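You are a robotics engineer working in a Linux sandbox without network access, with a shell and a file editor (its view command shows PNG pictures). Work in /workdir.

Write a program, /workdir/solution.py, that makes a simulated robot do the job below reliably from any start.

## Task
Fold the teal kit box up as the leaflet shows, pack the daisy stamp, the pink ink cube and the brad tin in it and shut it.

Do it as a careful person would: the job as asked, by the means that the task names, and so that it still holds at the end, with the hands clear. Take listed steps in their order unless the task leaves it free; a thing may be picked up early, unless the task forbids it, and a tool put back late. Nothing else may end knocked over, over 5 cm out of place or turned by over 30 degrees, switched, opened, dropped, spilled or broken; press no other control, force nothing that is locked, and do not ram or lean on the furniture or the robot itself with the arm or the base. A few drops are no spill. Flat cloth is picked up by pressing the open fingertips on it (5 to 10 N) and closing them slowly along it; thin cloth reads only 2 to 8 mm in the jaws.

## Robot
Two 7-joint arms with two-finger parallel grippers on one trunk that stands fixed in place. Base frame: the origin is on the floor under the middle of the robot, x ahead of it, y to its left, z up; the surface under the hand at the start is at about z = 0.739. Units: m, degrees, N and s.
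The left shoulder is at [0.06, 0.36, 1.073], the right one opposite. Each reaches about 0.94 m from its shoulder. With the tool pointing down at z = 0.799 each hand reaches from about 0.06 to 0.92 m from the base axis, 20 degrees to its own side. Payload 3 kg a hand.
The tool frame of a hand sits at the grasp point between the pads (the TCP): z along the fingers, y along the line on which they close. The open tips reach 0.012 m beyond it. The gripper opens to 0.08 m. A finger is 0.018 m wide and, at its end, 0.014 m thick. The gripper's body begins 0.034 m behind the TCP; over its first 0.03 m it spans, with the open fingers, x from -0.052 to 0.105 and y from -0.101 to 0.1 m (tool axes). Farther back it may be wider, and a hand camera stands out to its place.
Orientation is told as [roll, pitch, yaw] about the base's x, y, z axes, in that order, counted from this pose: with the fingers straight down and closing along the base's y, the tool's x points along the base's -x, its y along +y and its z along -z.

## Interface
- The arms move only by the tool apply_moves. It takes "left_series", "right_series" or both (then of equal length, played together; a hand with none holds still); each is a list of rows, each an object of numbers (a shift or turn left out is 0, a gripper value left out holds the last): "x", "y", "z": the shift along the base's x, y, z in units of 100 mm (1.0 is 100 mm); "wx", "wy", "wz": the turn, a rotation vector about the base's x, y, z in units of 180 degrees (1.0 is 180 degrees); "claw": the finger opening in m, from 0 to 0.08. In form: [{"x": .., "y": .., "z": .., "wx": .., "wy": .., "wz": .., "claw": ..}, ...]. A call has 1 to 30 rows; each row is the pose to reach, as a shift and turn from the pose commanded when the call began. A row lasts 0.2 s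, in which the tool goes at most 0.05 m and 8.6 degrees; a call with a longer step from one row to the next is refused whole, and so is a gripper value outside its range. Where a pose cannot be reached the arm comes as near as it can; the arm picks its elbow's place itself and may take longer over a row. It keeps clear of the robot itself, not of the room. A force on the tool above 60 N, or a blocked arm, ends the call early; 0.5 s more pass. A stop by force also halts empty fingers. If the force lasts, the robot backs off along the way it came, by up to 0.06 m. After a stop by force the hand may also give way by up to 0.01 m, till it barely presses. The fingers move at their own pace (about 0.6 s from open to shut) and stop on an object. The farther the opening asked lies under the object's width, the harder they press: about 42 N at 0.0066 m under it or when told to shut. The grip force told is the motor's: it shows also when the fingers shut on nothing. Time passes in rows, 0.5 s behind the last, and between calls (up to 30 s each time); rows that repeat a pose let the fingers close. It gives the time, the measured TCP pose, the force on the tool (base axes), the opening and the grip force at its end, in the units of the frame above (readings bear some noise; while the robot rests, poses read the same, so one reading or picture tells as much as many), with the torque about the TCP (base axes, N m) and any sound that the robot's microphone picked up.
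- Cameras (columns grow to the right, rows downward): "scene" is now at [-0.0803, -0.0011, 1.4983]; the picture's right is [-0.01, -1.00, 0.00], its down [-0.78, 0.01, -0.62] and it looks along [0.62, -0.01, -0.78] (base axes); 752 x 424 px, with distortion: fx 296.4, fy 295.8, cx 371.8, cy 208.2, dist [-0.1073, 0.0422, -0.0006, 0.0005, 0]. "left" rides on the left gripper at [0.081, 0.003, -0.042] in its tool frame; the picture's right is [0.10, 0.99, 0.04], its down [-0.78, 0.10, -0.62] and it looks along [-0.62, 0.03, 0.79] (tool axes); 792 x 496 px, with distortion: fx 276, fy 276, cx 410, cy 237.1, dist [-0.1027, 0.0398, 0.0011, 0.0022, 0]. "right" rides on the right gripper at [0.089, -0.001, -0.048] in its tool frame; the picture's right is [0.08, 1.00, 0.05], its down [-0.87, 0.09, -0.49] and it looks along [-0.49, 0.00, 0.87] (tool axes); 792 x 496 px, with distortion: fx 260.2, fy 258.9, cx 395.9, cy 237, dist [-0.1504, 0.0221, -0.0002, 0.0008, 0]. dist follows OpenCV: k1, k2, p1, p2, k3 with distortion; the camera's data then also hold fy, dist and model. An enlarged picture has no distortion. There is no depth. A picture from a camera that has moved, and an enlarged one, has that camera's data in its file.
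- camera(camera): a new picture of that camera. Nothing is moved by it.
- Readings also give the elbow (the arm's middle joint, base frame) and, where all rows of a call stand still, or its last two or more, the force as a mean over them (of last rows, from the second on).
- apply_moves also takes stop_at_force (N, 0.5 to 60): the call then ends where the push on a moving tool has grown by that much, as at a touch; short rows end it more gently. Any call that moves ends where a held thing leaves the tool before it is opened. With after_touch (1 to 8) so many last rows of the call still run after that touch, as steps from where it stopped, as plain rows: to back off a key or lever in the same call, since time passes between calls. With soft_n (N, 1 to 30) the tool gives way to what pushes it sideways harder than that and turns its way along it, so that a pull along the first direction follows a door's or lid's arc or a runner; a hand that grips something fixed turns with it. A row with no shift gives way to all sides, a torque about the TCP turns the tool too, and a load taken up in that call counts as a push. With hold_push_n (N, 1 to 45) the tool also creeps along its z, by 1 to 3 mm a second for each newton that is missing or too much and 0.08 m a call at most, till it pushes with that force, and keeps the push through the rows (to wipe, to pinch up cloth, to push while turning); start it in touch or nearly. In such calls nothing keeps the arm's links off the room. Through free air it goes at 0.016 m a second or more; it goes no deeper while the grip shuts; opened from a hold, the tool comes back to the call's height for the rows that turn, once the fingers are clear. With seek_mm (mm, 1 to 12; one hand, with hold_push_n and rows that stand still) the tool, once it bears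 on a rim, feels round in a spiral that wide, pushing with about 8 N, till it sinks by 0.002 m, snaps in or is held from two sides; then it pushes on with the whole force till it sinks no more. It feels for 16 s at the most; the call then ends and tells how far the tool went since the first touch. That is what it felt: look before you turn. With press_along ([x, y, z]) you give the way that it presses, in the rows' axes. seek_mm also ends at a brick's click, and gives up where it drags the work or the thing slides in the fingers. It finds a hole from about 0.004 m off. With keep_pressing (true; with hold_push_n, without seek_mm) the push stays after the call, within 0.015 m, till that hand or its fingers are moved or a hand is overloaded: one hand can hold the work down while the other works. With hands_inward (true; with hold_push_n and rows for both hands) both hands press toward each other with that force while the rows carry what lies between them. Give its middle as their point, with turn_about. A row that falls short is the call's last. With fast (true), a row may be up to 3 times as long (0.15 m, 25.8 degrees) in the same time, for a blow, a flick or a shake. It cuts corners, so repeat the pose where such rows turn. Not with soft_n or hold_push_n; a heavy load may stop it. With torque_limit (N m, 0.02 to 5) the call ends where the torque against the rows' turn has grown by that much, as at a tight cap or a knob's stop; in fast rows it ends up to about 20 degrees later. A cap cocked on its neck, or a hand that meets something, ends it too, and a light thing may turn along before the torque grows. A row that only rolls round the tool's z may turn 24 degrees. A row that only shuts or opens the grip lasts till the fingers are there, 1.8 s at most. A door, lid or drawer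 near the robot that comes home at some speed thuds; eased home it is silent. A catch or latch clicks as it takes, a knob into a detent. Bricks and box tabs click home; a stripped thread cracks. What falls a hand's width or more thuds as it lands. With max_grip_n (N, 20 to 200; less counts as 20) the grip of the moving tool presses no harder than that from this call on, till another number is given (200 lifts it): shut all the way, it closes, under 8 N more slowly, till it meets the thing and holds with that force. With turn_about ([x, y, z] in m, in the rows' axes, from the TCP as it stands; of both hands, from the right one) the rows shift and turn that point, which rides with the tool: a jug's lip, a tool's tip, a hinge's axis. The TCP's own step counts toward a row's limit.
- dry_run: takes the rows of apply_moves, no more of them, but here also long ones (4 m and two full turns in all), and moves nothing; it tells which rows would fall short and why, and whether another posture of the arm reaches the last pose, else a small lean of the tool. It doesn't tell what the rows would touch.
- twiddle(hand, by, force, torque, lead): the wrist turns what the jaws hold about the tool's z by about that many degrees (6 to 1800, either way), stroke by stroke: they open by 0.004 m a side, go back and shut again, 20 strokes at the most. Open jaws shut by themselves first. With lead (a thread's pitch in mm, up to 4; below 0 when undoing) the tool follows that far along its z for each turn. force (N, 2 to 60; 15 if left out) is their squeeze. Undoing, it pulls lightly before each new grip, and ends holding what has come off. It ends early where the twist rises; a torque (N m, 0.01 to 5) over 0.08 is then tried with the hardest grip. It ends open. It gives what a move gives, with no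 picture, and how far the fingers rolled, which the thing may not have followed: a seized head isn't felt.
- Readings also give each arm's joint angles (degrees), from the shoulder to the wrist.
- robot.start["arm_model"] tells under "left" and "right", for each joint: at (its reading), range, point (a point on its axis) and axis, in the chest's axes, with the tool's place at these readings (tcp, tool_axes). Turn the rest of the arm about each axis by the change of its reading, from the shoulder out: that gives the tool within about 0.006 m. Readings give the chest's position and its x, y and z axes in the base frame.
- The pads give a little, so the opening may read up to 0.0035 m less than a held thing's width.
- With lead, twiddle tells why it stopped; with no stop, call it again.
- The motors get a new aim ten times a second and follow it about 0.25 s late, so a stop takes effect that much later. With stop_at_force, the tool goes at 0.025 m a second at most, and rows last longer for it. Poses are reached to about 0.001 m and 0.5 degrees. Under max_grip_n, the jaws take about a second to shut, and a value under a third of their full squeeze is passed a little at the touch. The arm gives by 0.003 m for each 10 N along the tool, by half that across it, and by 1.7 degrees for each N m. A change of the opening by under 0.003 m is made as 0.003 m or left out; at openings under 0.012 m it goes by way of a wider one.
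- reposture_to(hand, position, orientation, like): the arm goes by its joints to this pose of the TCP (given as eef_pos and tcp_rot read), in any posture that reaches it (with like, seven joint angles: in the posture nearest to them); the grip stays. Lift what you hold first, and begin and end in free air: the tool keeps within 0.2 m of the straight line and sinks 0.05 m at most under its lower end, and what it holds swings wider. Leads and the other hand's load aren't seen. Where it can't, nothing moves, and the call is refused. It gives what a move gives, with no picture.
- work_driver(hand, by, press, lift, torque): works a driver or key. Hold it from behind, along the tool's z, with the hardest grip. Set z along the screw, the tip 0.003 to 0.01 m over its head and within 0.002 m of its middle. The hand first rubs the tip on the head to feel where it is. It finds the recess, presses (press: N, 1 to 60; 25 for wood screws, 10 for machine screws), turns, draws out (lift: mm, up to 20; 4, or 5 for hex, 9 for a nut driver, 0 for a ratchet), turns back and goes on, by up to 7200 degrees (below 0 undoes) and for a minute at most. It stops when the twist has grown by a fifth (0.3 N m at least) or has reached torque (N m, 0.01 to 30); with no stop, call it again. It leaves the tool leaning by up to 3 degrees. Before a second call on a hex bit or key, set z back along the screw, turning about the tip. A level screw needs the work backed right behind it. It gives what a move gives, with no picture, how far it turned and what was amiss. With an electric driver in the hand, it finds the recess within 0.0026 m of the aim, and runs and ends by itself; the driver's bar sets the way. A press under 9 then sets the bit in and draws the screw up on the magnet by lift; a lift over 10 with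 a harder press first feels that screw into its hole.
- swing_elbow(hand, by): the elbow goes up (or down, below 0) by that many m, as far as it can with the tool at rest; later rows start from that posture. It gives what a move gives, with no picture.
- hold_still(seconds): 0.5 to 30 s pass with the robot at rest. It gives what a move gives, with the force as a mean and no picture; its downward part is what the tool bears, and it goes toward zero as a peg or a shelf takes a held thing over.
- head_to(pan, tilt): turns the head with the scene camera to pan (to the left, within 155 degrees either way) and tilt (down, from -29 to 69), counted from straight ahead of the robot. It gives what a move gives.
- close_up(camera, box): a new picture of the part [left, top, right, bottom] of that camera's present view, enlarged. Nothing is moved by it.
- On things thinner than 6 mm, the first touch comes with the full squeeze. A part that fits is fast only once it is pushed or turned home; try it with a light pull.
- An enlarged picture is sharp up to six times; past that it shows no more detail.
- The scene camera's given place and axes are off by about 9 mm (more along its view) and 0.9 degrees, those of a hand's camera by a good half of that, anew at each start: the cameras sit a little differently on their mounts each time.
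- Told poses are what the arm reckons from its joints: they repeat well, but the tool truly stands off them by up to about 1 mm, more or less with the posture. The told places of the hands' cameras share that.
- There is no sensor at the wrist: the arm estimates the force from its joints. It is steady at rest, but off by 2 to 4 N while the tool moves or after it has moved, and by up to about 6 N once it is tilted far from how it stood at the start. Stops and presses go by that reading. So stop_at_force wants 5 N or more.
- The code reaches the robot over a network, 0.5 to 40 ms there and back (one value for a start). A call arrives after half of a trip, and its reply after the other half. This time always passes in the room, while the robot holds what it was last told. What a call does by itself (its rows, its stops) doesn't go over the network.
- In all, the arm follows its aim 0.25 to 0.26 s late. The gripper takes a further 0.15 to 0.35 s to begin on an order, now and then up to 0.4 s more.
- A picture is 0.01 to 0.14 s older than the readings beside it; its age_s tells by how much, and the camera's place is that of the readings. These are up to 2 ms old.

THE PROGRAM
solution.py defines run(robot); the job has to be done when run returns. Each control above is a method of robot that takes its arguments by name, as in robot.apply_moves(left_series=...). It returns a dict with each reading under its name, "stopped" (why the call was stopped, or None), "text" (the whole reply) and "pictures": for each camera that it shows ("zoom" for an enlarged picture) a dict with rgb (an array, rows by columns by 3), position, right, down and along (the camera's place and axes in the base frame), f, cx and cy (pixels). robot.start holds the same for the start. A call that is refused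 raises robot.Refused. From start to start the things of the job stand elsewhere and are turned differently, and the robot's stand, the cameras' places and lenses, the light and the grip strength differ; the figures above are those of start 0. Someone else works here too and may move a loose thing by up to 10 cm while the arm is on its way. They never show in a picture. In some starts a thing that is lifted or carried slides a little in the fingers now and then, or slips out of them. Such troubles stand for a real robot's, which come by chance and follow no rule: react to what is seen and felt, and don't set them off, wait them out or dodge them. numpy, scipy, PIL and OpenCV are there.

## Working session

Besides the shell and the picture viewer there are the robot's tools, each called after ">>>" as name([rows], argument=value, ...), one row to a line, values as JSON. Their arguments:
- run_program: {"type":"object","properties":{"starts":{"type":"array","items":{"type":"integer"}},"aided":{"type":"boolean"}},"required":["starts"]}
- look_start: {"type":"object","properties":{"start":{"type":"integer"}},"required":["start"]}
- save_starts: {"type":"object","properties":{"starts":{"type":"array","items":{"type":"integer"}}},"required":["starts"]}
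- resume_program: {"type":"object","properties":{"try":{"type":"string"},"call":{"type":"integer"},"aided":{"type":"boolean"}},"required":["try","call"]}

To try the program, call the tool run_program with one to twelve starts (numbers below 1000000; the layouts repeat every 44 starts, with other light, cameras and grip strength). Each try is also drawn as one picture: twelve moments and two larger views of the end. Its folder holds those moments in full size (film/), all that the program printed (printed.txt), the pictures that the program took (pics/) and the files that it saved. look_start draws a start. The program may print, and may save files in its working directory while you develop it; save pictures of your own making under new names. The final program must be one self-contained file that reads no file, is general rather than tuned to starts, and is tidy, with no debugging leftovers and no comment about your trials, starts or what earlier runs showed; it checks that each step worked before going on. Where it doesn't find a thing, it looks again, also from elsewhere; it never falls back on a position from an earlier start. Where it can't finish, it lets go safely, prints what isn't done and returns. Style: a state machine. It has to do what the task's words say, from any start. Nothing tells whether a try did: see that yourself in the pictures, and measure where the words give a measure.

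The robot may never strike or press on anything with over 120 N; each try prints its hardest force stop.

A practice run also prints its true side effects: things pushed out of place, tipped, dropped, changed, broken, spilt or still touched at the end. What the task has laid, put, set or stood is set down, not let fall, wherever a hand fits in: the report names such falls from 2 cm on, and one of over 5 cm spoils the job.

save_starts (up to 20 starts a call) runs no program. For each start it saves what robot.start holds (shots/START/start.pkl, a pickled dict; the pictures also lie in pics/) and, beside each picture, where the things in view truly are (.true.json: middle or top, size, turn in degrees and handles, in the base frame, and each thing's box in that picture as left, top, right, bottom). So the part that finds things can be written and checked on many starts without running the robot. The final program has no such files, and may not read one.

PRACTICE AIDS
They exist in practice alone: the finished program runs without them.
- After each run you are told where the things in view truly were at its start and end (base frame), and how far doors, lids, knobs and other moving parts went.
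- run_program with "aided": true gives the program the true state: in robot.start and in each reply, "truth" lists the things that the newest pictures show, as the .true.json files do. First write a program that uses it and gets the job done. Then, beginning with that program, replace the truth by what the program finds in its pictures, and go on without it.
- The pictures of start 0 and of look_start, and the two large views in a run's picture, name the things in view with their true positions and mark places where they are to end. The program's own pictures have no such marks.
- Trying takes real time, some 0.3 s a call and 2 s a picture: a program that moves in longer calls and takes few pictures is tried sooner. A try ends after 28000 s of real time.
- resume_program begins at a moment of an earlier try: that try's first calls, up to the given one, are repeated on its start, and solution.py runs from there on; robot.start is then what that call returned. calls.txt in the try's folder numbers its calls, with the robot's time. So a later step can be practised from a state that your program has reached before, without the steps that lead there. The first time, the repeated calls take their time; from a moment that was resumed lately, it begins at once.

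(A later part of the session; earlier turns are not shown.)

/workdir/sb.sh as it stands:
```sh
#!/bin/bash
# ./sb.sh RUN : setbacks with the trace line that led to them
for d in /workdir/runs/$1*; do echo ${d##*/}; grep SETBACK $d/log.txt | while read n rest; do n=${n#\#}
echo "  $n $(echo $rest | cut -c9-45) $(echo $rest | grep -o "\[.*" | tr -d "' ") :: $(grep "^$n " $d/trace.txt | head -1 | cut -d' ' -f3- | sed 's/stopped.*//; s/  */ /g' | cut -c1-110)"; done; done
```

>>> run_program(starts=[811470,20972,687347,946021,758833,438567,786929,610801,337349,140634,544608,895739])

```text
start 811470: the program ran to its end; ended at 1025 s after 570 calls; force stops 0; side effects: none; picture: runs/056_start811470/film.png
truly, at the start (base frame, m): teal kit box middle [0.445, -0.274, 0.742], turned 172.0 degrees; daisy stamp middle [0.298, 0.026, 0.756], turned -104.0 degrees; teal kit box inside top [0.445, -0.276, 0.743], turned 172.0 degrees; pink ink cube middle [0.353, 0.013, 0.755], turned 122.0 degrees; brad tin middle [0.43, -0.042, 0.755], turned -111.0 degrees; teal kit box back wall middle [0.431, -0.369, 0.742], turned to -0.0 degrees (shut 90.0, open 0.0); kit goods board middle [0.358, -0.001, 0.743], turned 76.0 degrees; teal kit box left back ear middle [0.541, -0.385, 0.742], turned to 0.0 degrees (shut 90.0, open 0.0); teal kit box lid middle [0.418, -0.459, 0.742], turned to 0.0 degrees (shut 90.0, open 0.0); teal kit box left lid wing middle [0.517, -0.477, 0.742], turned to 0.0 degrees (shut 90.0, open 0.0); teal kit box inner wall middle [0.467, -0.124, 0.742], turned to -0.0 degrees (shut 90.0, open 0.0); teal kit box left side middle [0.555, -0.29, 0.742], turned to -0.0 degrees (shut 90.0, open 0.0); teal kit box right back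 ear middle [0.321, -0.353, 0.742], turned to 0.0 degrees (shut 90.0, open 0.0); teal kit box right lid wing middle [0.318, -0.448, 0.742], turned to 0.0 degrees (shut 90.0, open 0.0); teal kit box lid flap middle [0.405, -0.545, 0.742], turned to 0.0 degrees (shut 90.0, open 0.0); teal kit box wall top middle [0.463, -0.151, 0.742], turned to -0.0 degrees (shut 90.0, open 0.0)
truly, at the end (base frame, m): teal kit box middle [0.488, -0.178, 0.742], turned 174.0 degrees; teal kit box back wall middle [0.481, -0.25, 0.766], turned to 87.5 degrees (shut 90.0, open 0.0); teal kit box lid middle [0.487, -0.185, 0.789], turned to 93.5 degrees (shut 90.0, open 0.0); teal kit box left lid wing middle [0.57, -0.191, 0.771], turned to 88.8 degrees (shut 90.0, open 0.0); teal kit box left side middle [0.574, -0.187, 0.766], turned to 89.4 degrees (shut 90.0, open 0.0); teal kit box right lid wing middle [0.406, -0.174, 0.771], turned to 88.6 degrees (shut 90.0, open 0.0); teal kit box right side middle [0.402, -0.169, 0.766], turned to 89.4 degrees (shut 90.0, open 0.0); teal kit box wall top middle [0.495, -0.11, 0.791], turned to 77.2 degrees (shut 90.0, open 0.0); teal kit box lid flap middle [0.494, -0.118, 0.768], turned to 86.2 degrees (shut 90.0, open 0.0); teal kit box inner wall middle [0.495, -0.114, 0.768], turned to 101.8 degrees (shut 90.0, open 0.0); teal kit box front wall middle [0.496, -0.107, 0.766], turned to 89.6 degrees (shut 90.0, open 0.0); teal kit box right front ear middle [0.438, -0.104, 0.766], turned to 89.6 degrees (shut 90.0, open 0.0)
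truly, parts that move: teal kit box back wall turns from 90 (shut) to 0 (open) degrees: -0 at the start, -1.3 to 90.5 on the way, 87.5 at the end; teal kit box left back ear turns from 90 (shut) to 0 (open) degrees: 0 at the start, -1.5 to 148.9 on the way, 89.6 at the end; teal kit box lid turns from 90 (shut) to 0 (open) degrees: 0 at the start, -0.4 to 93.5 on the way, 93.5 at the end; teal kit box left lid wing turns from 90 (shut) to 0 (open) degrees: 0 at the start, 0 to 149.9 on the way, 88.8 at the end; teal kit box inner wall turns from 90 (shut) to 0 (open) degrees: -0 at the start, -1.5 to 108.8 on the way, 101.8 at the end; teal kit box left side turns from 90 (shut) to 0 (open) degrees: -0 at the start, -0 to 135 on the way, 89.4 at the end; teal kit box right back ear turns from 90 (shut) to 0 (open) degrees: 0 at the start, -9.1 to 145 on the way, 89.6 at the end; teal kit box right lid wing turns from 90 (shut) to 0 (open) degrees: 0 at the start, 0 to 149.6 on the way, 88.6 at the end
The box is folded, packed and shut.

start 20972: the program ran to its end; ended at 1025 s after 569 calls; force stops 0; side effects: none; picture: runs/056_start20972/film.png
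truly, at the start (base frame, m): teal kit box middle [0.455, -0.224, 0.737], turned 171.0 degrees; daisy stamp middle [0.558, 0.027, 0.751], turned -110.0 degrees; teal kit box inside top [0.454, -0.225, 0.738], turned 171.0 degrees; pink ink cube middle [0.488, 0.035, 0.751], turned -86.0 degrees; brad tin middle [0.387, 0.086, 0.75], turned -87.0 degrees; kit goods board middle [0.475, 0.04, 0.738], turned -115.0 degrees; teal kit box left back ear middle [0.549, -0.336, 0.737], turned to 0.0 degrees (shut 90.0, open 0.0); teal kit box left lid wing middle [0.524, -0.428, 0.737], turned to 0.0 degrees (shut 90.0, open 0.0); teal kit box inner wall middle [0.479, -0.074, 0.737], turned to -0.0 degrees (shut 90.0, open 0.0); teal kit box left side middle [0.564, -0.241, 0.737], turned to -0.0 degrees (shut 90.0, open 0.0); teal kit box wall top middle [0.474, -0.101, 0.737], turned to -0.0 degrees (shut 90.0, open 0.0); teal kit box right front ear middle [0.36, -0.11, 0.737], turned to -0.0 degrees (shut 90.0, open 0.0); teal kit box back wall middle [0.439, -0.319, 0.737], turned to -0.0 degrees (shut 90.0, open 0.0); teal kit box lid middle [0.425, -0.409, 0.737], turned to 0.0 degrees (shut 90.0, open 0.0); teal kit box front wall middle [0.47, -0.129, 0.737], turned to -0.0 degrees (shut 90.0, open 0.0); teal kit box lid flap middle [0.411, -0.494, 0.737], turned to 0.0 degrees (shut 90.0, open 0.0)
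truly, at the end (base frame, m): teal kit box middle [0.477, -0.151, 0.737], turned 180.0 degrees; teal kit box back wall middle [0.477, -0.223, 0.762], turned to 87.4 degrees (shut 90.0, open 0.0); teal kit box lid middle [0.477, -0.158, 0.786], turned to 92.8 degrees (shut 90.0, open 0.0); teal kit box left lid wing middle [0.559, -0.155, 0.767], turned to 88.9 degrees (shut 90.0, open 0.0); teal kit box right lid wing middle [0.394, -0.155, 0.767], turned to 88.9 degrees (shut 90.0, open 0.0); teal kit box left side middle [0.563, -0.151, 0.762], turned to 89.3 degrees (shut 90.0, open 0.0); teal kit box right side middle [0.39, -0.151, 0.762], turned to 89.3 degrees (shut 90.0, open 0.0); teal kit box wall top middle [0.477, -0.082, 0.787], turned to 77.2 degrees (shut 90.0, open 0.0); teal kit box lid flap middle [0.477, -0.09, 0.765], turned to 86.8 degrees (shut 90.0, open 0.0); teal kit box inner wall middle [0.477, -0.086, 0.763], turned to 101.8 degrees (shut 90.0, open 0.0); teal kit box front wall middle [0.477, -0.079, 0.762], turned to 89.6 degrees (shut 90.0, open 0.0)
truly, parts that move: teal kit box left back ear turns from 90 (shut) to 0 (open) degrees: 0 at the start, -1.6 to 145.9 on the way, 89.6 at the end; teal kit box left lid wing turns from 90 (shut) to 0 (open) degrees: 0 at the start, 0 to 150.6 on the way, 88.9 at the end; teal kit box inner wall turns from 90 (shut) to 0 (open) degrees: -0 at the start, -1.5 to 107.6 on the way, 101.8 at the end; teal kit box left side turns from 90 (shut) to 0 (open) degrees: -0 at the start, -0 to 135.1 on the way, 89.3 at the end; teal kit box wall top turns from 90 (shut) to 0 (open) degrees: -0 at the start, -0 to 84.1 on the way, 77.2 at the end; teal kit box right front ear turns from 90 (shut)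 to 0 (open) degrees: -0 at the start, -4.2 to 145.9 on the way, 89.6 at the end; teal kit box back wall turns from 90 (shut) to 0 (open) degrees: -0 at the start, -0.6 to 90.5 on the way, 87.4 at the end; teal kit box lid turns from 90 (shut) to 0 (open) degrees: 0 at the start, -0.2 to 92.8 on the way, 92.8 at the end
The box is folded, packed and shut.

start 687347: the program ran to its end; ended at 1106 s after 627 calls; force stops 1, the hardest at 60 N; side effects: none; picture: runs/056_start687347/film.png
truly, at the start (base frame, m): teal kit box middle [0.552, -0.218, 0.747], turned 148.0 degrees; daisy stamp middle [0.462, 0.007, 0.761], turned -42.0 degrees; teal kit box inside top [0.551, -0.219, 0.748], turned 148.0 degrees; pink ink cube middle [0.421, 0.066, 0.761], turned -37.0 degrees; brad tin middle [0.359, 0.089, 0.761], turned -108.0 degrees; teal kit box back wall middle [0.502, -0.3, 0.747], turned to -0.0 degrees (shut 90.0, open 0.0); teal kit box left back ear middle [0.597, -0.358, 0.747], turned to 0.0 degrees (shut 90.0, open 0.0); teal kit box left side middle [0.647, -0.276, 0.747], turned to -0.0 degrees (shut 90.0, open 0.0); teal kit box lid middle [0.454, -0.378, 0.747], turned to 0.0 degrees (shut 90.0, open 0.0); teal kit box left lid wing middle [0.538, -0.433, 0.747], turned to 0.0 degrees (shut 90.0, open 0.0); kit goods board middle [0.424, 0.047, 0.748], turned -127.0 degrees; teal kit box right back ear middle [0.408, -0.241, 0.747], turned to 0.0 degrees (shut 90.0, open 0.0); teal kit box front wall middle [0.603, -0.136, 0.747], turned to -0.0 degrees (shut 90.0, open 0.0); teal kit box right side middle [0.458, -0.16, 0.747], turned to 0.0 degrees (shut 90.0, open 0.0); teal kit box left front ear middle [0.698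, -0.193, 0.747], turned to -0.0 degrees (shut 90.0, open 0.0); teal kit box right lid wing middle [0.367, -0.327, 0.747], turned to 0.0 degrees (shut 90.0, open 0.0)
truly, at the end (base frame, m): teal kit box middle [0.477, -0.181, 0.747], turned -180.0 degrees; teal kit box back wall middle [0.477, -0.254, 0.772], turned to 87.5 degrees (shut 90.0, open 0.0); teal kit box lid middle [0.477, -0.189, 0.795], turned to 93.5 degrees (shut 90.0, open 0.0); teal kit box left lid wing middle [0.559, -0.186, 0.776], turned to 88.4 degrees (shut 90.0, open 0.0); teal kit box right lid wing middle [0.394, -0.186, 0.776], turned to 88.1 degrees (shut 90.0, open 0.0); teal kit box left side middle [0.563, -0.181, 0.772], turned to 89.4 degrees (shut 90.0, open 0.0); teal kit box right side middle [0.39, -0.182, 0.772], turned to 89.4 degrees (shut 90.0, open 0.0); teal kit box wall top middle [0.477, -0.113, 0.796], turned to 90.6 degrees (shut 90.0, open 0.0); teal kit box lid flap middle [0.477, -0.121, 0.774], turned to 86.2 degrees (shut 90.0, open 0.0); teal kit box inner wall middle [0.477, -0.117, 0.772], turned to 88.6 degrees (shut 90.0, open 0.0); teal kit box front wall middle [0.477, -0.11, 0.772], turned to 89.4 degrees (shut 90.0, open 0.0); teal kit box right front ear middle [0.419, -0.113, 0.772], turned to 89.6 degrees (shut 90.0, open 0.0)
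truly, parts that move: teal kit box back wall turns from 90 (shut) to 0 (open) degrees: -0 at the start, -1.3 to 90.5 on the way, 87.5 at the end; teal kit box left back ear turns from 90 (shut) to 0 (open) degrees: 0 at the start, -4.4 to 147.3 on the way, 89.4 at the end; teal kit box left side turns from 90 (shut) to 0 (open) degrees: -0 at the start, -0 to 136.6 on the way, 89.4 at the end; teal kit box lid turns from 90 (shut) to 0 (open) degrees: 0 at the start, -0.5 to 93.5 on the way, 93.5 at the end; teal kit box left lid wing turns from 90 (shut) to 0 (open) degrees: 0 at the start, 0 to 151.4 on the way, 88.4 at the end; teal kit box right back ear turns from 90 (shut) to 0 (open) degrees: 0 at the start, -4 to 146.5 on the way, 89.4 at the end; teal kit box front wall turns from 90 (shut) to 0 (open) degrees: -0 at the start, -1.2 to 90.6 on the way, 89.4 at the end; teal kit box right side turns from 90 (shut) to 0 (open) degrees: 0 at the start, 0 to 136.5 on the way, 89.4 at the end
Setback in the state act: stopped in row 2 (right hand): the force on the tool passed its limit at 60 N (the readings are from after the stop); the commanded pose is now the measured one
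The box is folded, packed and shut.

start 946021: the program ran to its end; ended at 1088 s after 611 calls; force stops 0; side effects: none; picture: runs/056_start946021/film.png
truly, at the start (base frame, m): teal kit box middle [0.561, -0.183, 0.749], turned 88.0 degrees; daisy stamp middle [0.457, 0.049, 0.763], turned 155.0 degrees; teal kit box inside top [0.559, -0.182, 0.75], turned 88.0 degrees; pink ink cube middle [0.487, 0.179, 0.763], turned -38.0 degrees; brad tin middle [0.467, 0.103, 0.763], turned -8.0 degrees; kit goods board middle [0.468, 0.12, 0.75], turned 176.0 degrees; teal kit box left side middle [0.556, -0.294, 0.749], turned to -0.0 degrees (shut 90.0, open 0.0); teal kit box left front ear middle [0.653, -0.298, 0.749], turned to -0.0 degrees (shut 90.0, open 0.0); teal kit box left back ear middle [0.46, -0.289, 0.749], turned to 0.0 degrees (shut 90.0, open 0.0); teal kit box front wall middle [0.657, -0.187, 0.749], turned to -0.0 degrees (shut 90.0, open 0.0); teal kit box wall top middle [0.685, -0.188, 0.749], turned to -0.0 degrees (shut 90.0, open 0.0); teal kit box right back ear middle [0.47, -0.068, 0.749], turned to 0.0 degrees (shut 90.0, open 0.0); teal kit box inner wall middle [0.712, -0.189, 0.749], turned to -0.0 degrees (shut 90.0, open 0.0); teal kit box back wall middle [0.464, -0.178, 0.749], turned to -0.0 degrees (shut 90.0, open 0.0); teal kit box right side middle [0.565, -0.071, 0.749], turned to 0.0 degrees (shut 90.0, open 0.0); teal kit box left lid wing middle [0.366, -0.275, 0.749], turned to 0.0 degrees (shut 90.0, open 0.0)
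truly, at the end (base frame, m): teal kit box middle [0.478, -0.121, 0.749], turned -180.0 degrees; teal kit box back wall middle [0.478, -0.193, 0.773], turned to 87.4 degrees (shut 90.0, open 0.0); teal kit box lid middle [0.478, -0.128, 0.797], turned to 93.1 degrees (shut 90.0, open 0.0); teal kit box left lid wing middle [0.561, -0.125, 0.779], turned to 88.1 degrees (shut 90.0, open 0.0); teal kit box right lid wing middle [0.396, -0.125, 0.779], turned to 88.1 degrees (shut 90.0, open 0.0); teal kit box left side middle [0.565, -0.12, 0.773], turned to 89.3 degrees (shut 90.0, open 0.0); teal kit box right side middle [0.391, -0.121, 0.773], turned to 89.3 degrees (shut 90.0, open 0.0); kit goods board middle [0.468, 0.12, 0.75], turned 176.0 degrees
truly, parts that move: teal kit box left side turns from 90 (shut) to 0 (open) degrees: -0 at the start, -0 to 135 on the way, 89.3 at the end; teal kit box left front ear turns from 90 (shut) to 0 (open) degrees: -0 at the start, -1.5 to 147.7 on the way, 89.6 at the end; teal kit box left back ear turns from 90 (shut) to 0 (open) degrees: 0 at the start, -1.5 to 147.7 on the way, 89.4 at the end; teal kit box front wall turns from 90 (shut) to 0 (open) degrees: -0 at the start, -1.2 to 90.6 on the way, 89.4 at the end; teal kit box wall top turns from 90 (shut) to 0 (open) degrees: -0 at the start, -0 to 97.9 on the way, 89.3 at the end; teal kit box right back ear turns from 90 (shut) to 0 (open) degrees: 0 at the start, -4.8 to 146.3 on the way, 89.4 at the end; teal kit box inner wall turns from 90 (shut) to 0 (open) degrees: -0 at the start, -1.6 to 107.6 on the way, 89.8 at the end; teal kit box back wall turns from 90 (shut) to 0 (open) degrees: -0 at the start, -1.7 to 90.5 on the way, 87.4 at the end
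Setback in the state act: a pose was out of reach
The box is folded, packed and shut.

start 758833: the program ran to its end; ended at 1042 s after 582 calls; force stops 0; side effects: none; picture: runs/056_start758833/film.png
truly, at the start (base frame, m): teal kit box middle [0.539, -0.224, 0.734], turned 132.0 degrees; daisy stamp middle [0.525, 0.204, 0.748], turned 70.0 degrees; teal kit box inside top [0.538, -0.225, 0.735], turned 132.0 degrees; pink ink cube middle [0.56, 0.135, 0.749], turned 106.0 degrees; brad tin middle [0.55, 0.072, 0.748], turned -51.0 degrees; teal kit box back wall middle [0.467, -0.288, 0.734], turned to -0.0 degrees (shut 90.0, open 0.0); teal kit box right back ear middle [0.394, -0.205, 0.734], turned to 0.0 degrees (shut 90.0, open 0.0); teal kit box left back ear middle [0.542, -0.371, 0.734], turned to 0.0 degrees (shut 90.0, open 0.0); teal kit box lid middle [0.4, -0.349, 0.734], turned to 0.0 degrees (shut 90.0, open 0.0); teal kit box right side middle [0.465, -0.141, 0.734], turned to 0.0 degrees (shut 90.0, open 0.0); teal kit box left side middle [0.613, -0.307, 0.734], turned to -0.0 degrees (shut 90.0, open 0.0); kit goods board middle [0.545, 0.131, 0.735], turned 4.0 degrees; teal kit box right lid wing middle [0.33, -0.276, 0.734], turned to 0.0 degrees (shut 90.0, open 0.0); teal kit box left lid wing middle [0.464, -0.426, 0.734], turned to 0.0 degrees (shut 90.0, open 0.0); teal kit box front wall middle [0.611, -0.16, 0.734], turned to -0.0 degrees (shut 90.0, open 0.0); teal kit box wall top middle [0.631, -0.141, 0.734], turned to -0.0 degrees (shut 90.0, open 0.0)
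truly, at the end (base frame, m): teal kit box middle [0.477, -0.091, 0.734], turned 180.0 degrees; teal kit box back wall middle [0.477, -0.163, 0.759], turned to 87.4 degrees (shut 90.0, open 0.0); teal kit box lid middle [0.477, -0.098, 0.782], turned to 93.3 degrees (shut 90.0, open 0.0); kit goods board middle [0.545, 0.131, 0.735], turned 4.0 degrees; teal kit box left lid wing middle [0.559, -0.095, 0.764], turned to 89.3 degrees (shut 90.0, open 0.0); teal kit box right lid wing middle [0.394, -0.095, 0.764], turned to 88.3 degrees (shut 90.0, open 0.0); teal kit box left side middle [0.564, -0.091, 0.759], turned to 89.4 degrees (shut 90.0, open 0.0); teal kit box right side middle [0.39, -0.091, 0.759], turned to 89.4 degrees (shut 90.0, open 0.0)
truly, parts that move: teal kit box back wall turns from 90 (shut) to 0 (open) degrees: -0 at the start, -1.4 to 90.5 on the way, 87.4 at the end; teal kit box right back ear turns from 90 (shut) to 0 (open) degrees: 0 at the start, -3.8 to 146.7 on the way, 89.4 at the end; teal kit box left back ear turns from 90 (shut) to 0 (open) degrees: 0 at the start, -5.2 to 146.6 on the way, 89.4 at the end; teal kit box lid turns from 90 (shut) to 0 (open) degrees: 0 at the start, -0.8 to 93.3 on the way, 93.3 at the end; teal kit box right side turns from 90 (shut) to 0 (open) degrees: 0 at the start, 0 to 136.4 on the way, 89.4 at the end; teal kit box left side turns from 90 (shut) to 0 (open) degrees: -0 at the start, -0 to 136.8 on the way, 89.4 at the end; teal kit box right lid wing turns from 90 (shut) to 0 (open) degrees: 0 at the start, 0 to 150.4 on the way, 88.3 at the end; teal kit box left lid wing turns from 90 (shut) to 0 (open) degrees: 0 at the start, 0 to 152.2 on the way, 89.3 at the end
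The box is folded, packed and shut.

start 438567: the program ran to its end; ended at 1008 s after 546 calls; force stops 0; side effects: none; picture: runs/056_start438567/film.png
truly, at the start (base frame, m): teal kit box middle [0.412, -0.114, 0.749], turned -124.0 degrees; daisy stamp middle [0.454, 0.125, 0.764], turned 22.0 degrees; teal kit box inside top [0.413, -0.114, 0.751], turned -124.0 degrees; pink ink cube middle [0.373, 0.157, 0.763], turned -26.0 degrees; brad tin middle [0.311, 0.155, 0.762], turned -52.0 degrees; teal kit box lid flap middle [0.639, -0.266, 0.749], turned to 0.0 degrees (shut 90.0, open 0.0); teal kit box lid middle [0.567, -0.218, 0.749], turned to 0.0 degrees (shut 90.0, open 0.0); teal kit box right lid wing middle [0.514, -0.303, 0.749], turned to 0.0 degrees (shut 90.0, open 0.0); teal kit box left lid wing middle [0.626, -0.136, 0.749], turned to 0.0 degrees (shut 90.0, open 0.0); teal kit box back wall middle [0.492, -0.167, 0.749], turned to -0.0 degrees (shut 90.0, open 0.0); teal kit box right back ear middle [0.429, -0.259, 0.749], turned to 0.0 degrees (shut 90.0, open 0.0); teal kit box left back ear middle [0.553, -0.075, 0.749], turned to 0.0 degrees (shut 90.0, open 0.0); kit goods board middle [0.372, 0.147, 0.751], turned -99.0 degrees; kit box leaflet middle [0.895, 0.045, 0.881], turned -83.0 degrees; teal kit box right side middle [0.35, -0.206, 0.749], turned to 0.0 degrees (shut 90.0, open 0.0); teal kit box left side middle [0.474, -0.021, 0.749], turned to -0.0 degrees (shut 90.0, open 0.0)
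truly, at the end (base frame, m): teal kit box middle [0.475, -0.076, 0.749], turned -180.0 degrees; teal kit box back wall middle [0.475, -0.149, 0.774], turned to 87.4 degrees (shut 90.0, open 0.0); kit goods board middle [0.372, 0.147, 0.751], turned -99.0 degrees; teal kit box lid middle [0.475, -0.083, 0.798], turned to 93.2 degrees (shut 90.0, open 0.0)
truly, parts that move: teal kit box lid flap turns from 90 (shut) to 0 (open) degrees: 0 at the start, 0 to 104.5 on the way, 86.5 at the end; teal kit box lid turns from 90 (shut) to 0 (open) degrees: 0 at the start, -0.5 to 93.2 on the way, 93.2 at the end; teal kit box right lid wing turns from 90 (shut) to 0 (open) degrees: 0 at the start, 0 to 151.3 on the way, 88.8 at the end; teal kit box left lid wing turns from 90 (shut) to 0 (open) degrees: 0 at the start, 0 to 150.5 on the way, 88.3 at the end; teal kit box back wall turns from 90 (shut) to 0 (open) degrees: -0 at the start, -0.4 to 90.5 on the way, 87.4 at the end; teal kit box right back ear turns from 90 (shut) to 0 (open) degrees: 0 at the start, -6.5 to 145.5 on the way, 89.4 at the end; teal kit box left back ear turns from 90 (shut) to 0 (open) degrees: 0 at the start, -3.1 to 146 on the way, 89.4 at the end; teal kit box right side turns from 90 (shut) to 0 (open) degrees: 0 at the start, 0 to 137.7 on the way, 89.3 at the end
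The box is folded, packed and shut.

start 786929: the program ran to its end; ended at 1061 s after 589 calls; force stops 0; side effects: none; picture: runs/056_start786929/film.png
truly, at the start (base frame, m): teal kit box middle [0.53, -0.273, 0.736], turned 128.0 degrees; daisy stamp middle [0.5, 0.05, 0.751], turned 2.0 degrees; teal kit box inside top [0.528, -0.274, 0.738], turned 128.0 degrees; pink ink cube middle [0.602, 0.01, 0.75], turned 9.0 degrees; brad tin middle [0.659, 0.02, 0.75], turned -147.0 degrees; teal kit box left back ear middle [0.521, -0.419, 0.736], turned to 0.0 degrees (shut 90.0, open 0.0); teal kit box left side middle [0.597, -0.361, 0.736], turned to -0.0 degrees (shut 90.0, open 0.0); teal kit box back wall middle [0.453, -0.332, 0.736], turned to -0.0 degrees (shut 90.0, open 0.0); kit goods board middle [0.588, 0.022, 0.738], turned 83.0 degrees; teal kit box left lid wing middle [0.44, -0.469, 0.736], turned to 0.0 degrees (shut 90.0, open 0.0); teal kit box left front ear middle [0.675, -0.302, 0.736], turned to -0.0 degrees (shut 90.0, open 0.0); teal kit box lid middle [0.381, -0.387, 0.736], turned to 0.0 degrees (shut 90.0, open 0.0); teal kit box front wall middle [0.606, -0.214, 0.736], turned to -0.0 degrees (shut 90.0, open 0.0); teal kit box wall top middle [0.628, -0.197, 0.736], turned to -0.0 degrees (shut 90.0, open 0.0); teal kit box right back ear middle [0.386, -0.243, 0.736], turned to 0.0 degrees (shut 90.0, open 0.0); teal kit box right side middle [0.462, -0.185, 0.736], turned to 0.0 degrees (shut 90.0, open 0.0)
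truly, at the end (base frame, m): teal kit box middle [0.476, -0.151, 0.736], turned -180.0 degrees; teal kit box back wall middle [0.477, -0.224, 0.761], turned to 87.4 degrees (shut 90.0, open 0.0); teal kit box lid middle [0.476, -0.158, 0.784], turned to 93.3 degrees (shut 90.0, open 0.0); teal kit box left lid wing middle [0.559, -0.155, 0.766], turned to 89.0 degrees (shut 90.0, open 0.0); teal kit box right lid wing middle [0.394, -0.156, 0.766], turned to 88.5 degrees (shut 90.0, open 0.0); teal kit box left side middle [0.563, -0.151, 0.761], turned to 89.4 degrees (shut 90.0, open 0.0); teal kit box right side middle [0.39, -0.151, 0.761], turned to 89.4 degrees (shut 90.0, open 0.0); teal kit box wall top middle [0.476, -0.083, 0.785], turned to 91.6 degrees (shut 90.0, open 0.0); teal kit box lid flap middle [0.476, -0.091, 0.764], turned to 86.4 degrees (shut 90.0, open 0.0); teal kit box inner wall middle [0.476, -0.086, 0.761], turned to 87.6 degrees (shut 90.0, open 0.0); teal kit box front wall middle [0.476, -0.079, 0.761], turned to 89.4 degrees (shut 90.0, open 0.0)
truly, parts that move: teal kit box left back ear turns from 90 (shut) to 0 (open) degrees: 0 at the start, -3.8 to 146.2 on the way, 89.4 at the end; teal kit box left side turns from 90 (shut) to 0 (open) degrees: -0 at the start, -0 to 136.4 on the way, 89.4 at the end; teal kit box back wall turns from 90 (shut) to 0 (open) degrees: -0 at the start, -1 to 90.5 on the way, 87.4 at the end; teal kit box left lid wing turns from 90 (shut) to 0 (open) degrees: 0 at the start, 0 to 151.4 on the way, 89 at the end; teal kit box left front ear turns from 90 (shut) to 0 (open) degrees: -0 at the start, -3.8 to 146.5 on the way, 89.6 at the end; teal kit box lid turns from 90 (shut) to 0 (open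) degrees: 0 at the start, -0.4 to 93.3 on the way, 93.3 at the end; teal kit box front wall turns from 90 (shut) to 0 (open) degrees: -0 at the start, -1.1 to 90.6 on the way, 89.4 at the end; teal kit box wall top turns from 90 (shut) to 0 (open) degrees: -0 at the start, -0 to 98.1 on the way, 91.6 at the end
The box is folded, packed and shut.

start 610801: the program ran to its end; ended at 1069 s after 604 calls; force stops 1, the hardest at 60 N; side effects: none; picture: runs/056_start610801/film.png
truly, at the start (base frame, m): teal kit box middle [0.39, -0.068, 0.733], turned -150.0 degrees; daisy stamp middle [0.455, 0.311, 0.747], turned -142.0 degrees; teal kit box inside top [0.39, -0.07, 0.734], turned -150.0 degrees; pink ink cube middle [0.412, 0.213, 0.747], turned -125.0 degrees; brad tin middle [0.379, 0.168, 0.746], turned -96.0 degrees; kit box leaflet middle [0.886, -0.165, 0.864], turned -100.0 degrees; teal kit box left lid wing middle [0.571, -0.184, 0.733], turned to 0.0 degrees (shut 90.0, open 0.0); kit goods board middle [0.427, 0.239, 0.734], turned -39.0 degrees; teal kit box left back ear middle [0.533, -0.097, 0.733], turned to 0.0 degrees (shut 90.0, open 0.0); teal kit box lid middle [0.482, -0.231, 0.733], turned to 0.0 degrees (shut 90.0, open 0.0); teal kit box lid flap middle [0.525, -0.306, 0.733], turned to 0.0 degrees (shut 90.0, open 0.0); teal kit box back wall middle [0.437, -0.152, 0.733], turned to -0.0 degrees (shut 90.0, open 0.0); teal kit box left side middle [0.486, -0.013, 0.733], turned to 0.0 degrees (shut 90.0, open 0.0); teal kit box right lid wing middle [0.396, -0.283, 0.733], turned to 0.0 degrees (shut 90.0, open 0.0); teal kit box left front ear middle [0.438, 0.071, 0.733], turned to -0.0 degrees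 (shut 90.0, open 0.0); teal kit box right back ear middle [0.34, -0.206, 0.733], turned to 0.0 degrees (shut 90.0, open 0.0)
truly, at the end (base frame, m): teal kit box middle [0.473, -0.073, 0.733], turned -180.0 degrees; kit goods board middle [0.427, 0.239, 0.734], turned -39.0 degrees; teal kit box back wall middle [0.473, -0.146, 0.757], turned to 87.4 degrees (shut 90.0, open 0.0); teal kit box lid middle [0.473, -0.081, 0.781], turned to 93.2 degrees (shut 90.0, open 0.0)
truly, parts that move: teal kit box left lid wing turns from 90 (shut) to 0 (open) degrees: 0 at the start, 0 to 150.4 on the way, 88.3 at the end; teal kit box left back ear turns from 90 (shut) to 0 (open) degrees: 0 at the start, -3.6 to 145.8 on the way, 89.4 at the end; teal kit box lid turns from 90 (shut) to 0 (open) degrees: 0 at the start, -0.7 to 93.2 on the way, 93.2 at the end; teal kit box lid flap turns from 90 (shut) to 0 (open) degrees: 0 at the start, 0 to 105.7 on the way, 86.4 at the end; teal kit box back wall turns from 90 (shut) to 0 (open) degrees: -0 at the start, -3.2 to 90.5 on the way, 87.4 at the end; teal kit box left side turns from 90 (shut) to 0 (open) degrees: 0 at the start, 0 to 136.3 on the way, 89.6 at the end; teal kit box right lid wing turns from 90 (shut) to 0 (open) degrees: 0 at the start, 0 to 150.2 on the way, 88.2 at the end; teal kit box left front ear turns from 90 (shut) to 0 (open) degrees: -0 at the start, -3.6 to 145.8 on the way, 89.6 at the end
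Setback in the state act: stopped in row 26 (right hand): the force on the tool passed its limit at 60 N (the readings are from after the stop); the commanded pose is now the measured one
Setback in the state act: the brad tin slipped out of the fingers
The box is folded, packed and shut.

start 337349: the program ran to its end; ended at 984 s after 545 calls; force stops 0; side effects: none; picture: runs/056_start337349/film.png
truly, at the start (base frame, m): teal kit box middle [0.563, -0.174, 0.743], turned -166.0 degrees; daisy stamp middle [0.57, 0.102, 0.758], turned 1.0 degrees; teal kit box inside top [0.563, -0.176, 0.745], turned -166.0 degrees; pink ink cube middle [0.657, 0.096, 0.758], turned -163.0 degrees; brad tin middle [0.735, 0.064, 0.757], turned 142.0 degrees; teal kit box back wall middle [0.587, -0.268, 0.743], turned to -0.0 degrees (shut 90.0, open 0.0); teal kit box lid middle [0.609, -0.356, 0.743], turned to 0.0 degrees (shut 90.0, open 0.0); teal kit box left back ear middle [0.694, -0.24, 0.743], turned to 0.0 degrees (shut 90.0, open 0.0); teal kit box right back ear middle [0.479, -0.295, 0.743], turned to 0.0 degrees (shut 90.0, open 0.0); teal kit box left side middle [0.671, -0.147, 0.743], turned to -0.0 degrees (shut 90.0, open 0.0); teal kit box left lid wing middle [0.708, -0.334, 0.743], turned to 0.0 degrees (shut 90.0, open 0.0); teal kit box right side middle [0.455, -0.202, 0.743], turned to 0.0 degrees (shut 90.0, open 0.0); teal kit box right lid wing middle [0.513, -0.384, 0.743], turned to 0.0 degrees (shut 90.0, open 0.0); kit goods board middle [0.653, 0.083, 0.745], turned 72.0 degrees; teal kit box front wall middle [0.539, -0.081, 0.743], turned to -0.0 degrees (shut 90.0, open 0.0); teal kit box lid flap middle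 [0.631, -0.44, 0.743], turned to 0.0 degrees (shut 90.0, open 0.0)
truly, at the end (base frame, m): teal kit box middle [0.476, -0.091, 0.743], turned -180.0 degrees; teal kit box back wall middle [0.477, -0.163, 0.768], turned to 87.4 degrees (shut 90.0, open 0.0); teal kit box lid middle [0.476, -0.098, 0.792], turned to 93.1 degrees (shut 90.0, open 0.0); teal kit box left lid wing middle [0.559, -0.095, 0.773], turned to 88.1 degrees (shut 90.0, open 0.0); teal kit box right lid wing middle [0.394, -0.095, 0.773], turned to 89.1 degrees (shut 90.0, open 0.0); teal kit box left side middle [0.563, -0.09, 0.768], turned to 89.3 degrees (shut 90.0, open 0.0); teal kit box right side middle [0.389, -0.091, 0.768], turned to 89.3 degrees (shut 90.0, open 0.0)
truly, parts that move: teal kit box back wall turns from 90 (shut) to 0 (open) degrees: -0 at the start, -2 to 90.5 on the way, 87.4 at the end; teal kit box lid turns from 90 (shut) to 0 (open) degrees: 0 at the start, -1.1 to 93.1 on the way, 93.1 at the end; teal kit box left back ear turns from 90 (shut) to 0 (open) degrees: 0 at the start, -2.9 to 147.8 on the way, 89.4 at the end; teal kit box right back ear turns from 90 (shut) to 0 (open) degrees: 0 at the start, -2.3 to 147.4 on the way, 89.4 at the end; teal kit box left side turns from 90 (shut) to 0 (open) degrees: -0 at the start, -0 to 135.9 on the way, 89.3 at the end; teal kit box left lid wing turns from 90 (shut) to 0 (open) degrees: 0 at the start, 0 to 149.1 on the way, 88.1 at the end; teal kit box right side turns from 90 (shut) to 0 (open) degrees: 0 at the start, 0 to 135.5 on the way, 89.3 at the end; teal kit box right lid wing turns from 90 (shut) to 0 (open) degrees: 0 at the start, 0 to 152.3 on the way, 89.1 at the end
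The box is folded, packed and shut.

start 140634: the program ran to its end; ended at 1020 s after 580 calls; force stops 0; side effects: none; picture: runs/056_start140634/film.png
truly, at the start (base frame, m): teal kit box middle [0.599, -0.232, 0.741], turned -157.0 degrees; daisy stamp middle [0.556, 0.095, 0.755], turned 85.0 degrees; teal kit box inside top [0.6, -0.233, 0.743], turned -157.0 degrees; pink ink cube middle [0.606, 0.124, 0.755], turned -67.0 degrees; brad tin middle [0.658, 0.226, 0.754], turned 117.0 degrees; teal kit box right back ear middle [0.534, -0.363, 0.741], turned to 0.0 degrees (shut 90.0, open 0.0); teal kit box right side middle [0.496, -0.275, 0.741], turned to 0.0 degrees (shut 90.0, open 0.0); teal kit box back wall middle [0.636, -0.32, 0.741], turned to -0.0 degrees (shut 90.0, open 0.0); teal kit box right lid wing middle [0.58, -0.446, 0.741], turned to 0.0 degrees (shut 90.0, open 0.0); teal kit box lid middle [0.671, -0.404, 0.741], turned to 0.0 degrees (shut 90.0, open 0.0); teal kit box right front ear middle [0.459, -0.185, 0.741], turned to -0.0 degrees (shut 90.0, open 0.0); kit goods board middle [0.601, 0.146, 0.742], turned 134.0 degrees; teal kit box front wall middle [0.562, -0.143, 0.741], turned to -0.0 degrees (shut 90.0, open 0.0); teal kit box left back ear middle [0.738, -0.277, 0.741], turned to 0.0 degrees (shut 90.0, open 0.0); teal kit box left side middle [0.702, -0.189, 0.741], turned to -0.0 degrees (shut 90.0, open 0.0); teal kit box wall top middle [0.551, -0.117, 0.741], turned to -0.0 degrees (shut 90.0, open 0.0)
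truly, at the end (base frame, m): teal kit box middle [0.535, -0.089, 0.741], turned -180.0 degrees; teal kit box back wall middle [0.536, -0.162, 0.766], turned to 87.4 degrees (shut 90.0, open 0.0); teal kit box lid middle [0.535, -0.096, 0.79], turned to 92.8 degrees (shut 90.0, open 0.0); kit goods board middle [0.601, 0.146, 0.742], turned 134.0 degrees; teal kit box right lid wing middle [0.453, -0.094, 0.771], turned to 89.0 degrees (shut 90.0, open 0.0); teal kit box right side middle [0.449, -0.09, 0.766], turned to 89.3 degrees (shut 90.0, open 0.0)
truly, parts that move: teal kit box right back ear turns from 90 (shut) to 0 (open) degrees: 0 at the start, -4.8 to 146.7 on the way, 89.6 at the end; teal kit box right side turns from 90 (shut) to 0 (open) degrees: 0 at the start, 0 to 136.9 on the way, 89.3 at the end; teal kit box back wall turns from 90 (shut) to 0 (open) degrees: -0 at the start, -1.1 to 90.5 on the way, 87.4 at the end; teal kit box right lid wing turns from 90 (shut) to 0 (open) degrees: 0 at the start, 0 to 151.3 on the way, 89 at the end; teal kit box lid turns from 90 (shut) to 0 (open) degrees: 0 at the start, 0 to 92.8 on the way, 92.8 at the end; teal kit box right front ear turns from 90 (shut) to 0 (open) degrees: -0 at the start, -4.8 to 147 on the way, 89.6 at the end; teal kit box front wall turns from 90 (shut) to 0 (open) degrees: -0 at the start, -1.2 to 90.6 on the way, 89.5 at the end; teal kit box left back ear turns from 90 (shut) to 0 (open) degrees: 0 at the start, -2 to 146.3 on the way, 89.6 at the end
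Setback in the state act: reposture_to was refused: it found no way there; nothing moved
The box is folded, packed and shut.

start 544608: the program ran to its end; ended at 966 s after 541 calls; force stops 0; side effects: none; picture: runs/056_start544608/film.png
truly, at the start (base frame, m): teal kit box middle [0.524, -0.199, 0.737], turned 171.0 degrees; daisy stamp middle [0.562, 0.087, 0.752], turned 94.0 degrees; teal kit box inside top [0.523, -0.201, 0.739], turned 171.0 degrees; pink ink cube middle [0.573, 0.164, 0.752], turned 164.0 degrees; brad tin middle [0.576, 0.22, 0.751], turned -72.0 degrees; teal kit box front wall middle [0.539, -0.104, 0.737], turned to -0.0 degrees (shut 90.0, open 0.0); teal kit box left side middle [0.633, -0.217, 0.737], turned to -0.0 degrees (shut 90.0, open 0.0); teal kit box back wall middle [0.508, -0.294, 0.737], turned to -0.0 degrees (shut 90.0, open 0.0); teal kit box wall top middle [0.543, -0.077, 0.737], turned to -0.0 degrees (shut 90.0, open 0.0); teal kit box right side middle [0.414, -0.182, 0.737], turned to 0.0 degrees (shut 90.0, open 0.0); teal kit box left front ear middle [0.649, -0.121, 0.737], turned to -0.0 degrees (shut 90.0, open 0.0); teal kit box inner wall middle [0.548, -0.05, 0.737], turned to -0.0 degrees (shut 90.0, open 0.0); teal kit box right front ear middle [0.43, -0.085, 0.737], turned to -0.0 degrees (shut 90.0, open 0.0); teal kit box left back ear middle [0.618, -0.312, 0.737], turned to 0.0 degrees (shut 90.0, open 0.0); teal kit box right back ear middle [0.399, -0.276, 0.737], turned to 0.0 degrees (shut 90.0, open 0.0); kit goods board middle [0.572, 0.151, 0.739], turned -174.0 degrees
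truly, at the end (base frame, m): teal kit box middle [0.475, -0.086, 0.737], turned 180.0 degrees; teal kit box back wall middle [0.474, -0.159, 0.762], turned to 87.4 degrees (shut 90.0, open 0.0); kit goods board middle [0.572, 0.151, 0.739], turned -174.0 degrees; teal kit box lid middle [0.474, -0.094, 0.786], turned to 93.1 degrees (shut 90.0, open 0.0); teal kit box left lid wing middle [0.557, -0.091, 0.767], turned to 88.3 degrees (shut 90.0, open 0.0); teal kit box right lid wing middle [0.392, -0.091, 0.767], turned to 88.0 degrees (shut 90.0, open 0.0)
truly, parts that move: teal kit box front wall turns from 90 (shut) to 0 (open) degrees: -0 at the start, -0 to 90.7 on the way, 89.4 at the end; teal kit box left side turns from 90 (shut) to 0 (open) degrees: -0 at the start, -0 to 136.6 on the way, 89.3 at the end; teal kit box back wall turns from 90 (shut) to 0 (open) degrees: -0 at the start, -1.8 to 90.5 on the way, 87.4 at the end; teal kit box wall top turns from 90 (shut) to 0 (open) degrees: -0 at the start, -0 to 97 on the way, 91.1 at the end; teal kit box right side turns from 90 (shut) to 0 (open) degrees: 0 at the start, 0 to 136.3 on the way, 89.3 at the end; teal kit box left front ear turns from 90 (shut) to 0 (open) degrees: -0 at the start, -4.2 to 146.7 on the way, 89.6 at the end; teal kit box inner wall turns from 90 (shut) to 0 (open) degrees: -0 at the start, -0 to 107.9 on the way, 88 at the end; teal kit box right front ear turns from 90 (shut) to 0 (open) degrees: -0 at the start, -3.7 to 147.1 on the way, 89.6 at the end
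The box is folded, packed and shut.

start 895739: the program ran to its end; ended at 931 s after 524 calls; force stops 0; side effects: none; picture: runs/056_start895739/film.png
truly, at the start (base frame, m): teal kit box middle [0.473, -0.14, 0.732], turned -119.0 degrees; daisy stamp middle [0.684, 0.152, 0.747], turned -97.0 degrees; teal kit box inside top [0.474, -0.141, 0.734], turned -119.0 degrees; pink ink cube middle [0.628, 0.179, 0.747], turned 117.0 degrees; brad tin middle [0.559, 0.239, 0.746], turned -74.0 degrees; kit goods board middle [0.642, 0.189, 0.734], turned -122.0 degrees; teal kit box lid middle [0.637, -0.23, 0.732], turned to 0.0 degrees (shut 90.0, open 0.0); teal kit box right lid wing middle [0.591, -0.32, 0.732], turned to 0.0 degrees (shut 90.0, open 0.0); teal kit box back wall middle [0.557, -0.186, 0.732], turned to -0.0 degrees (shut 90.0, open 0.0); teal kit box right back ear middle [0.503, -0.283, 0.732], turned to 0.0 degrees (shut 90.0, open 0.0); teal kit box lid flap middle [0.713, -0.271, 0.732], turned to 0.0 degrees (shut 90.0, open 0.0); teal kit box left front ear middle [0.44, 0.004, 0.732], turned to -0.0 degrees (shut 90.0, open 0.0); teal kit box left lid wing middle [0.688, -0.143, 0.732], turned to 0.0 degrees (shut 90.0, open 0.0); teal kit box left side middle [0.526, -0.043, 0.732], turned to -0.0 degrees (shut 90.0, open 0.0); teal kit box left back ear middle [0.61, -0.089, 0.732], turned to 0.0 degrees (shut 90.0, open 0.0); teal kit box right side middle [0.419, -0.238, 0.732], turned to 0.0 degrees (shut 90.0, open 0.0)
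truly, at the end (base frame, m): teal kit box middle [0.481, -0.063, 0.732], turned -180.0 degrees; teal kit box back wall middle [0.481, -0.135, 0.757], turned to 87.4 degrees (shut 90.0, open 0.0); kit goods board middle [0.642, 0.189, 0.734], turned -122.0 degrees; teal kit box lid middle [0.481, -0.07, 0.781], turned to 93.1 degrees (shut 90.0, open 0.0)
truly, parts that move: teal kit box lid turns from 90 (shut) to 0 (open) degrees: 0 at the start, -0.2 to 93.1 on the way, 93.1 at the end; teal kit box right lid wing turns from 90 (shut) to 0 (open) degrees: 0 at the start, 0 to 149 on the way, 88 at the end; teal kit box back wall turns from 90 (shut) to 0 (open) degrees: -0 at the start, -1.8 to 90.5 on the way, 87.4 at the end; teal kit box right back ear turns from 90 (shut) to 0 (open) degrees: 0 at the start, -2.2 to 148.2 on the way, 89.4 at the end; teal kit box lid flap turns from 90 (shut) to 0 (open) degrees: 0 at the start, 0 to 106.4 on the way, 86.6 at the end; teal kit box left front ear turns from 90 (shut) to 0 (open) degrees: -0 at the start, -5.6 to 147.2 on the way, 89.6 at the end; teal kit box left lid wing turns from 90 (shut) to 0 (open) degrees: 0 at the start, 0 to 152.1 on the way, 89.2 at the end; teal kit box left side turns from 90 (shut) to 0 (open) degrees: -0 at the start, -0 to 137.2 on the way, 89.3 at the end
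The box is folded, packed and shut.
```

```bash
cd /workdir; cp -r src bak/src056; ./sb.sh 056 | cut -c1-300; ls runs/056_start610801/pics | tail -12 | tr '\n' ' '; cat > dev/ends.py <<'E'
import sys,glob,cv2,numpy as np
rows=[]
for d in sorted(glob.glob(f'/workdir/runs/{sys.argv[1]}*')):
    L=sorted(glob.glob(d+'/pics/*_left.png')); Z=sorted(glob.glob(d+'/pics/*zoom*.png'))
    ims=[cv2.imread(L[-3]),cv2.imread(Z[-1])]
    im=np.hstack([cv2.resize(ims[0],(300,188)),cv2.resize(ims[1],(220,188))]); cv2.putText(im,d.split('start')[-1],(3,14),0,.5,(0,255,255),1); rows.append(im)
while len(rows)%3: rows.append(0*rows[0])
cv2.imwrite('/tmp/ends.png',np.vstack([np.hstack(rows[i:i+3]) for i in range(0,len(rows),3)]))
E
python3 dev/ends.py 056
```

```text
056_start140634
  325 reposture_to was refused: it found no [raise_back:1359,pinch:1112,approach:915] :: repo L(-172.4,-614.4,279.7)F(-1,1,-0)g80 | 
056_start20972
056_start337349
056_start438567
056_start544608
056_start610801
  60 stopped in row 26 (right hand): the f [raise_side:1253,slide_blank:1090,steer:1106] ::  L(24.3,14.5,16.3)F(0,0,0)g0 R(64.7,203.2,15.8)F(0,-0,4)g0 | 
  537 the brad tin slipped out of the finge [pack:1520,set_down:1508] ::  L(52.7,-0.2,80.4)F(2,-1,-0)g0 | 
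056_start687347
  131 stopped in row 2 (right hand): the fo [raise_side:1254,crease:1237,hold:992] :: P R(22.1,0.3,16.5)F(1,1,0)g60 | 
056_start758833
056_start786929
056_start811470
056_start895739
056_start946021
  56 a pose was out of reach ['raise_side: [raise_side:1253,slide_blank:1090,steer:1106] ::  L(-60.8,-35.9,16.1)F(3,2,9)g0 R(-234.7,45.7,15.6)F(-0,-5,9)g0 | ['left hand out of reach, approached as far a
627_zoom.json 627_zoom.png 628_left.json 628_left.png 629_right.json 629_right.png 656_zoom.json 656_zoom.png 657_left.json 657_left.png 658_right.json 658_right.png 
```

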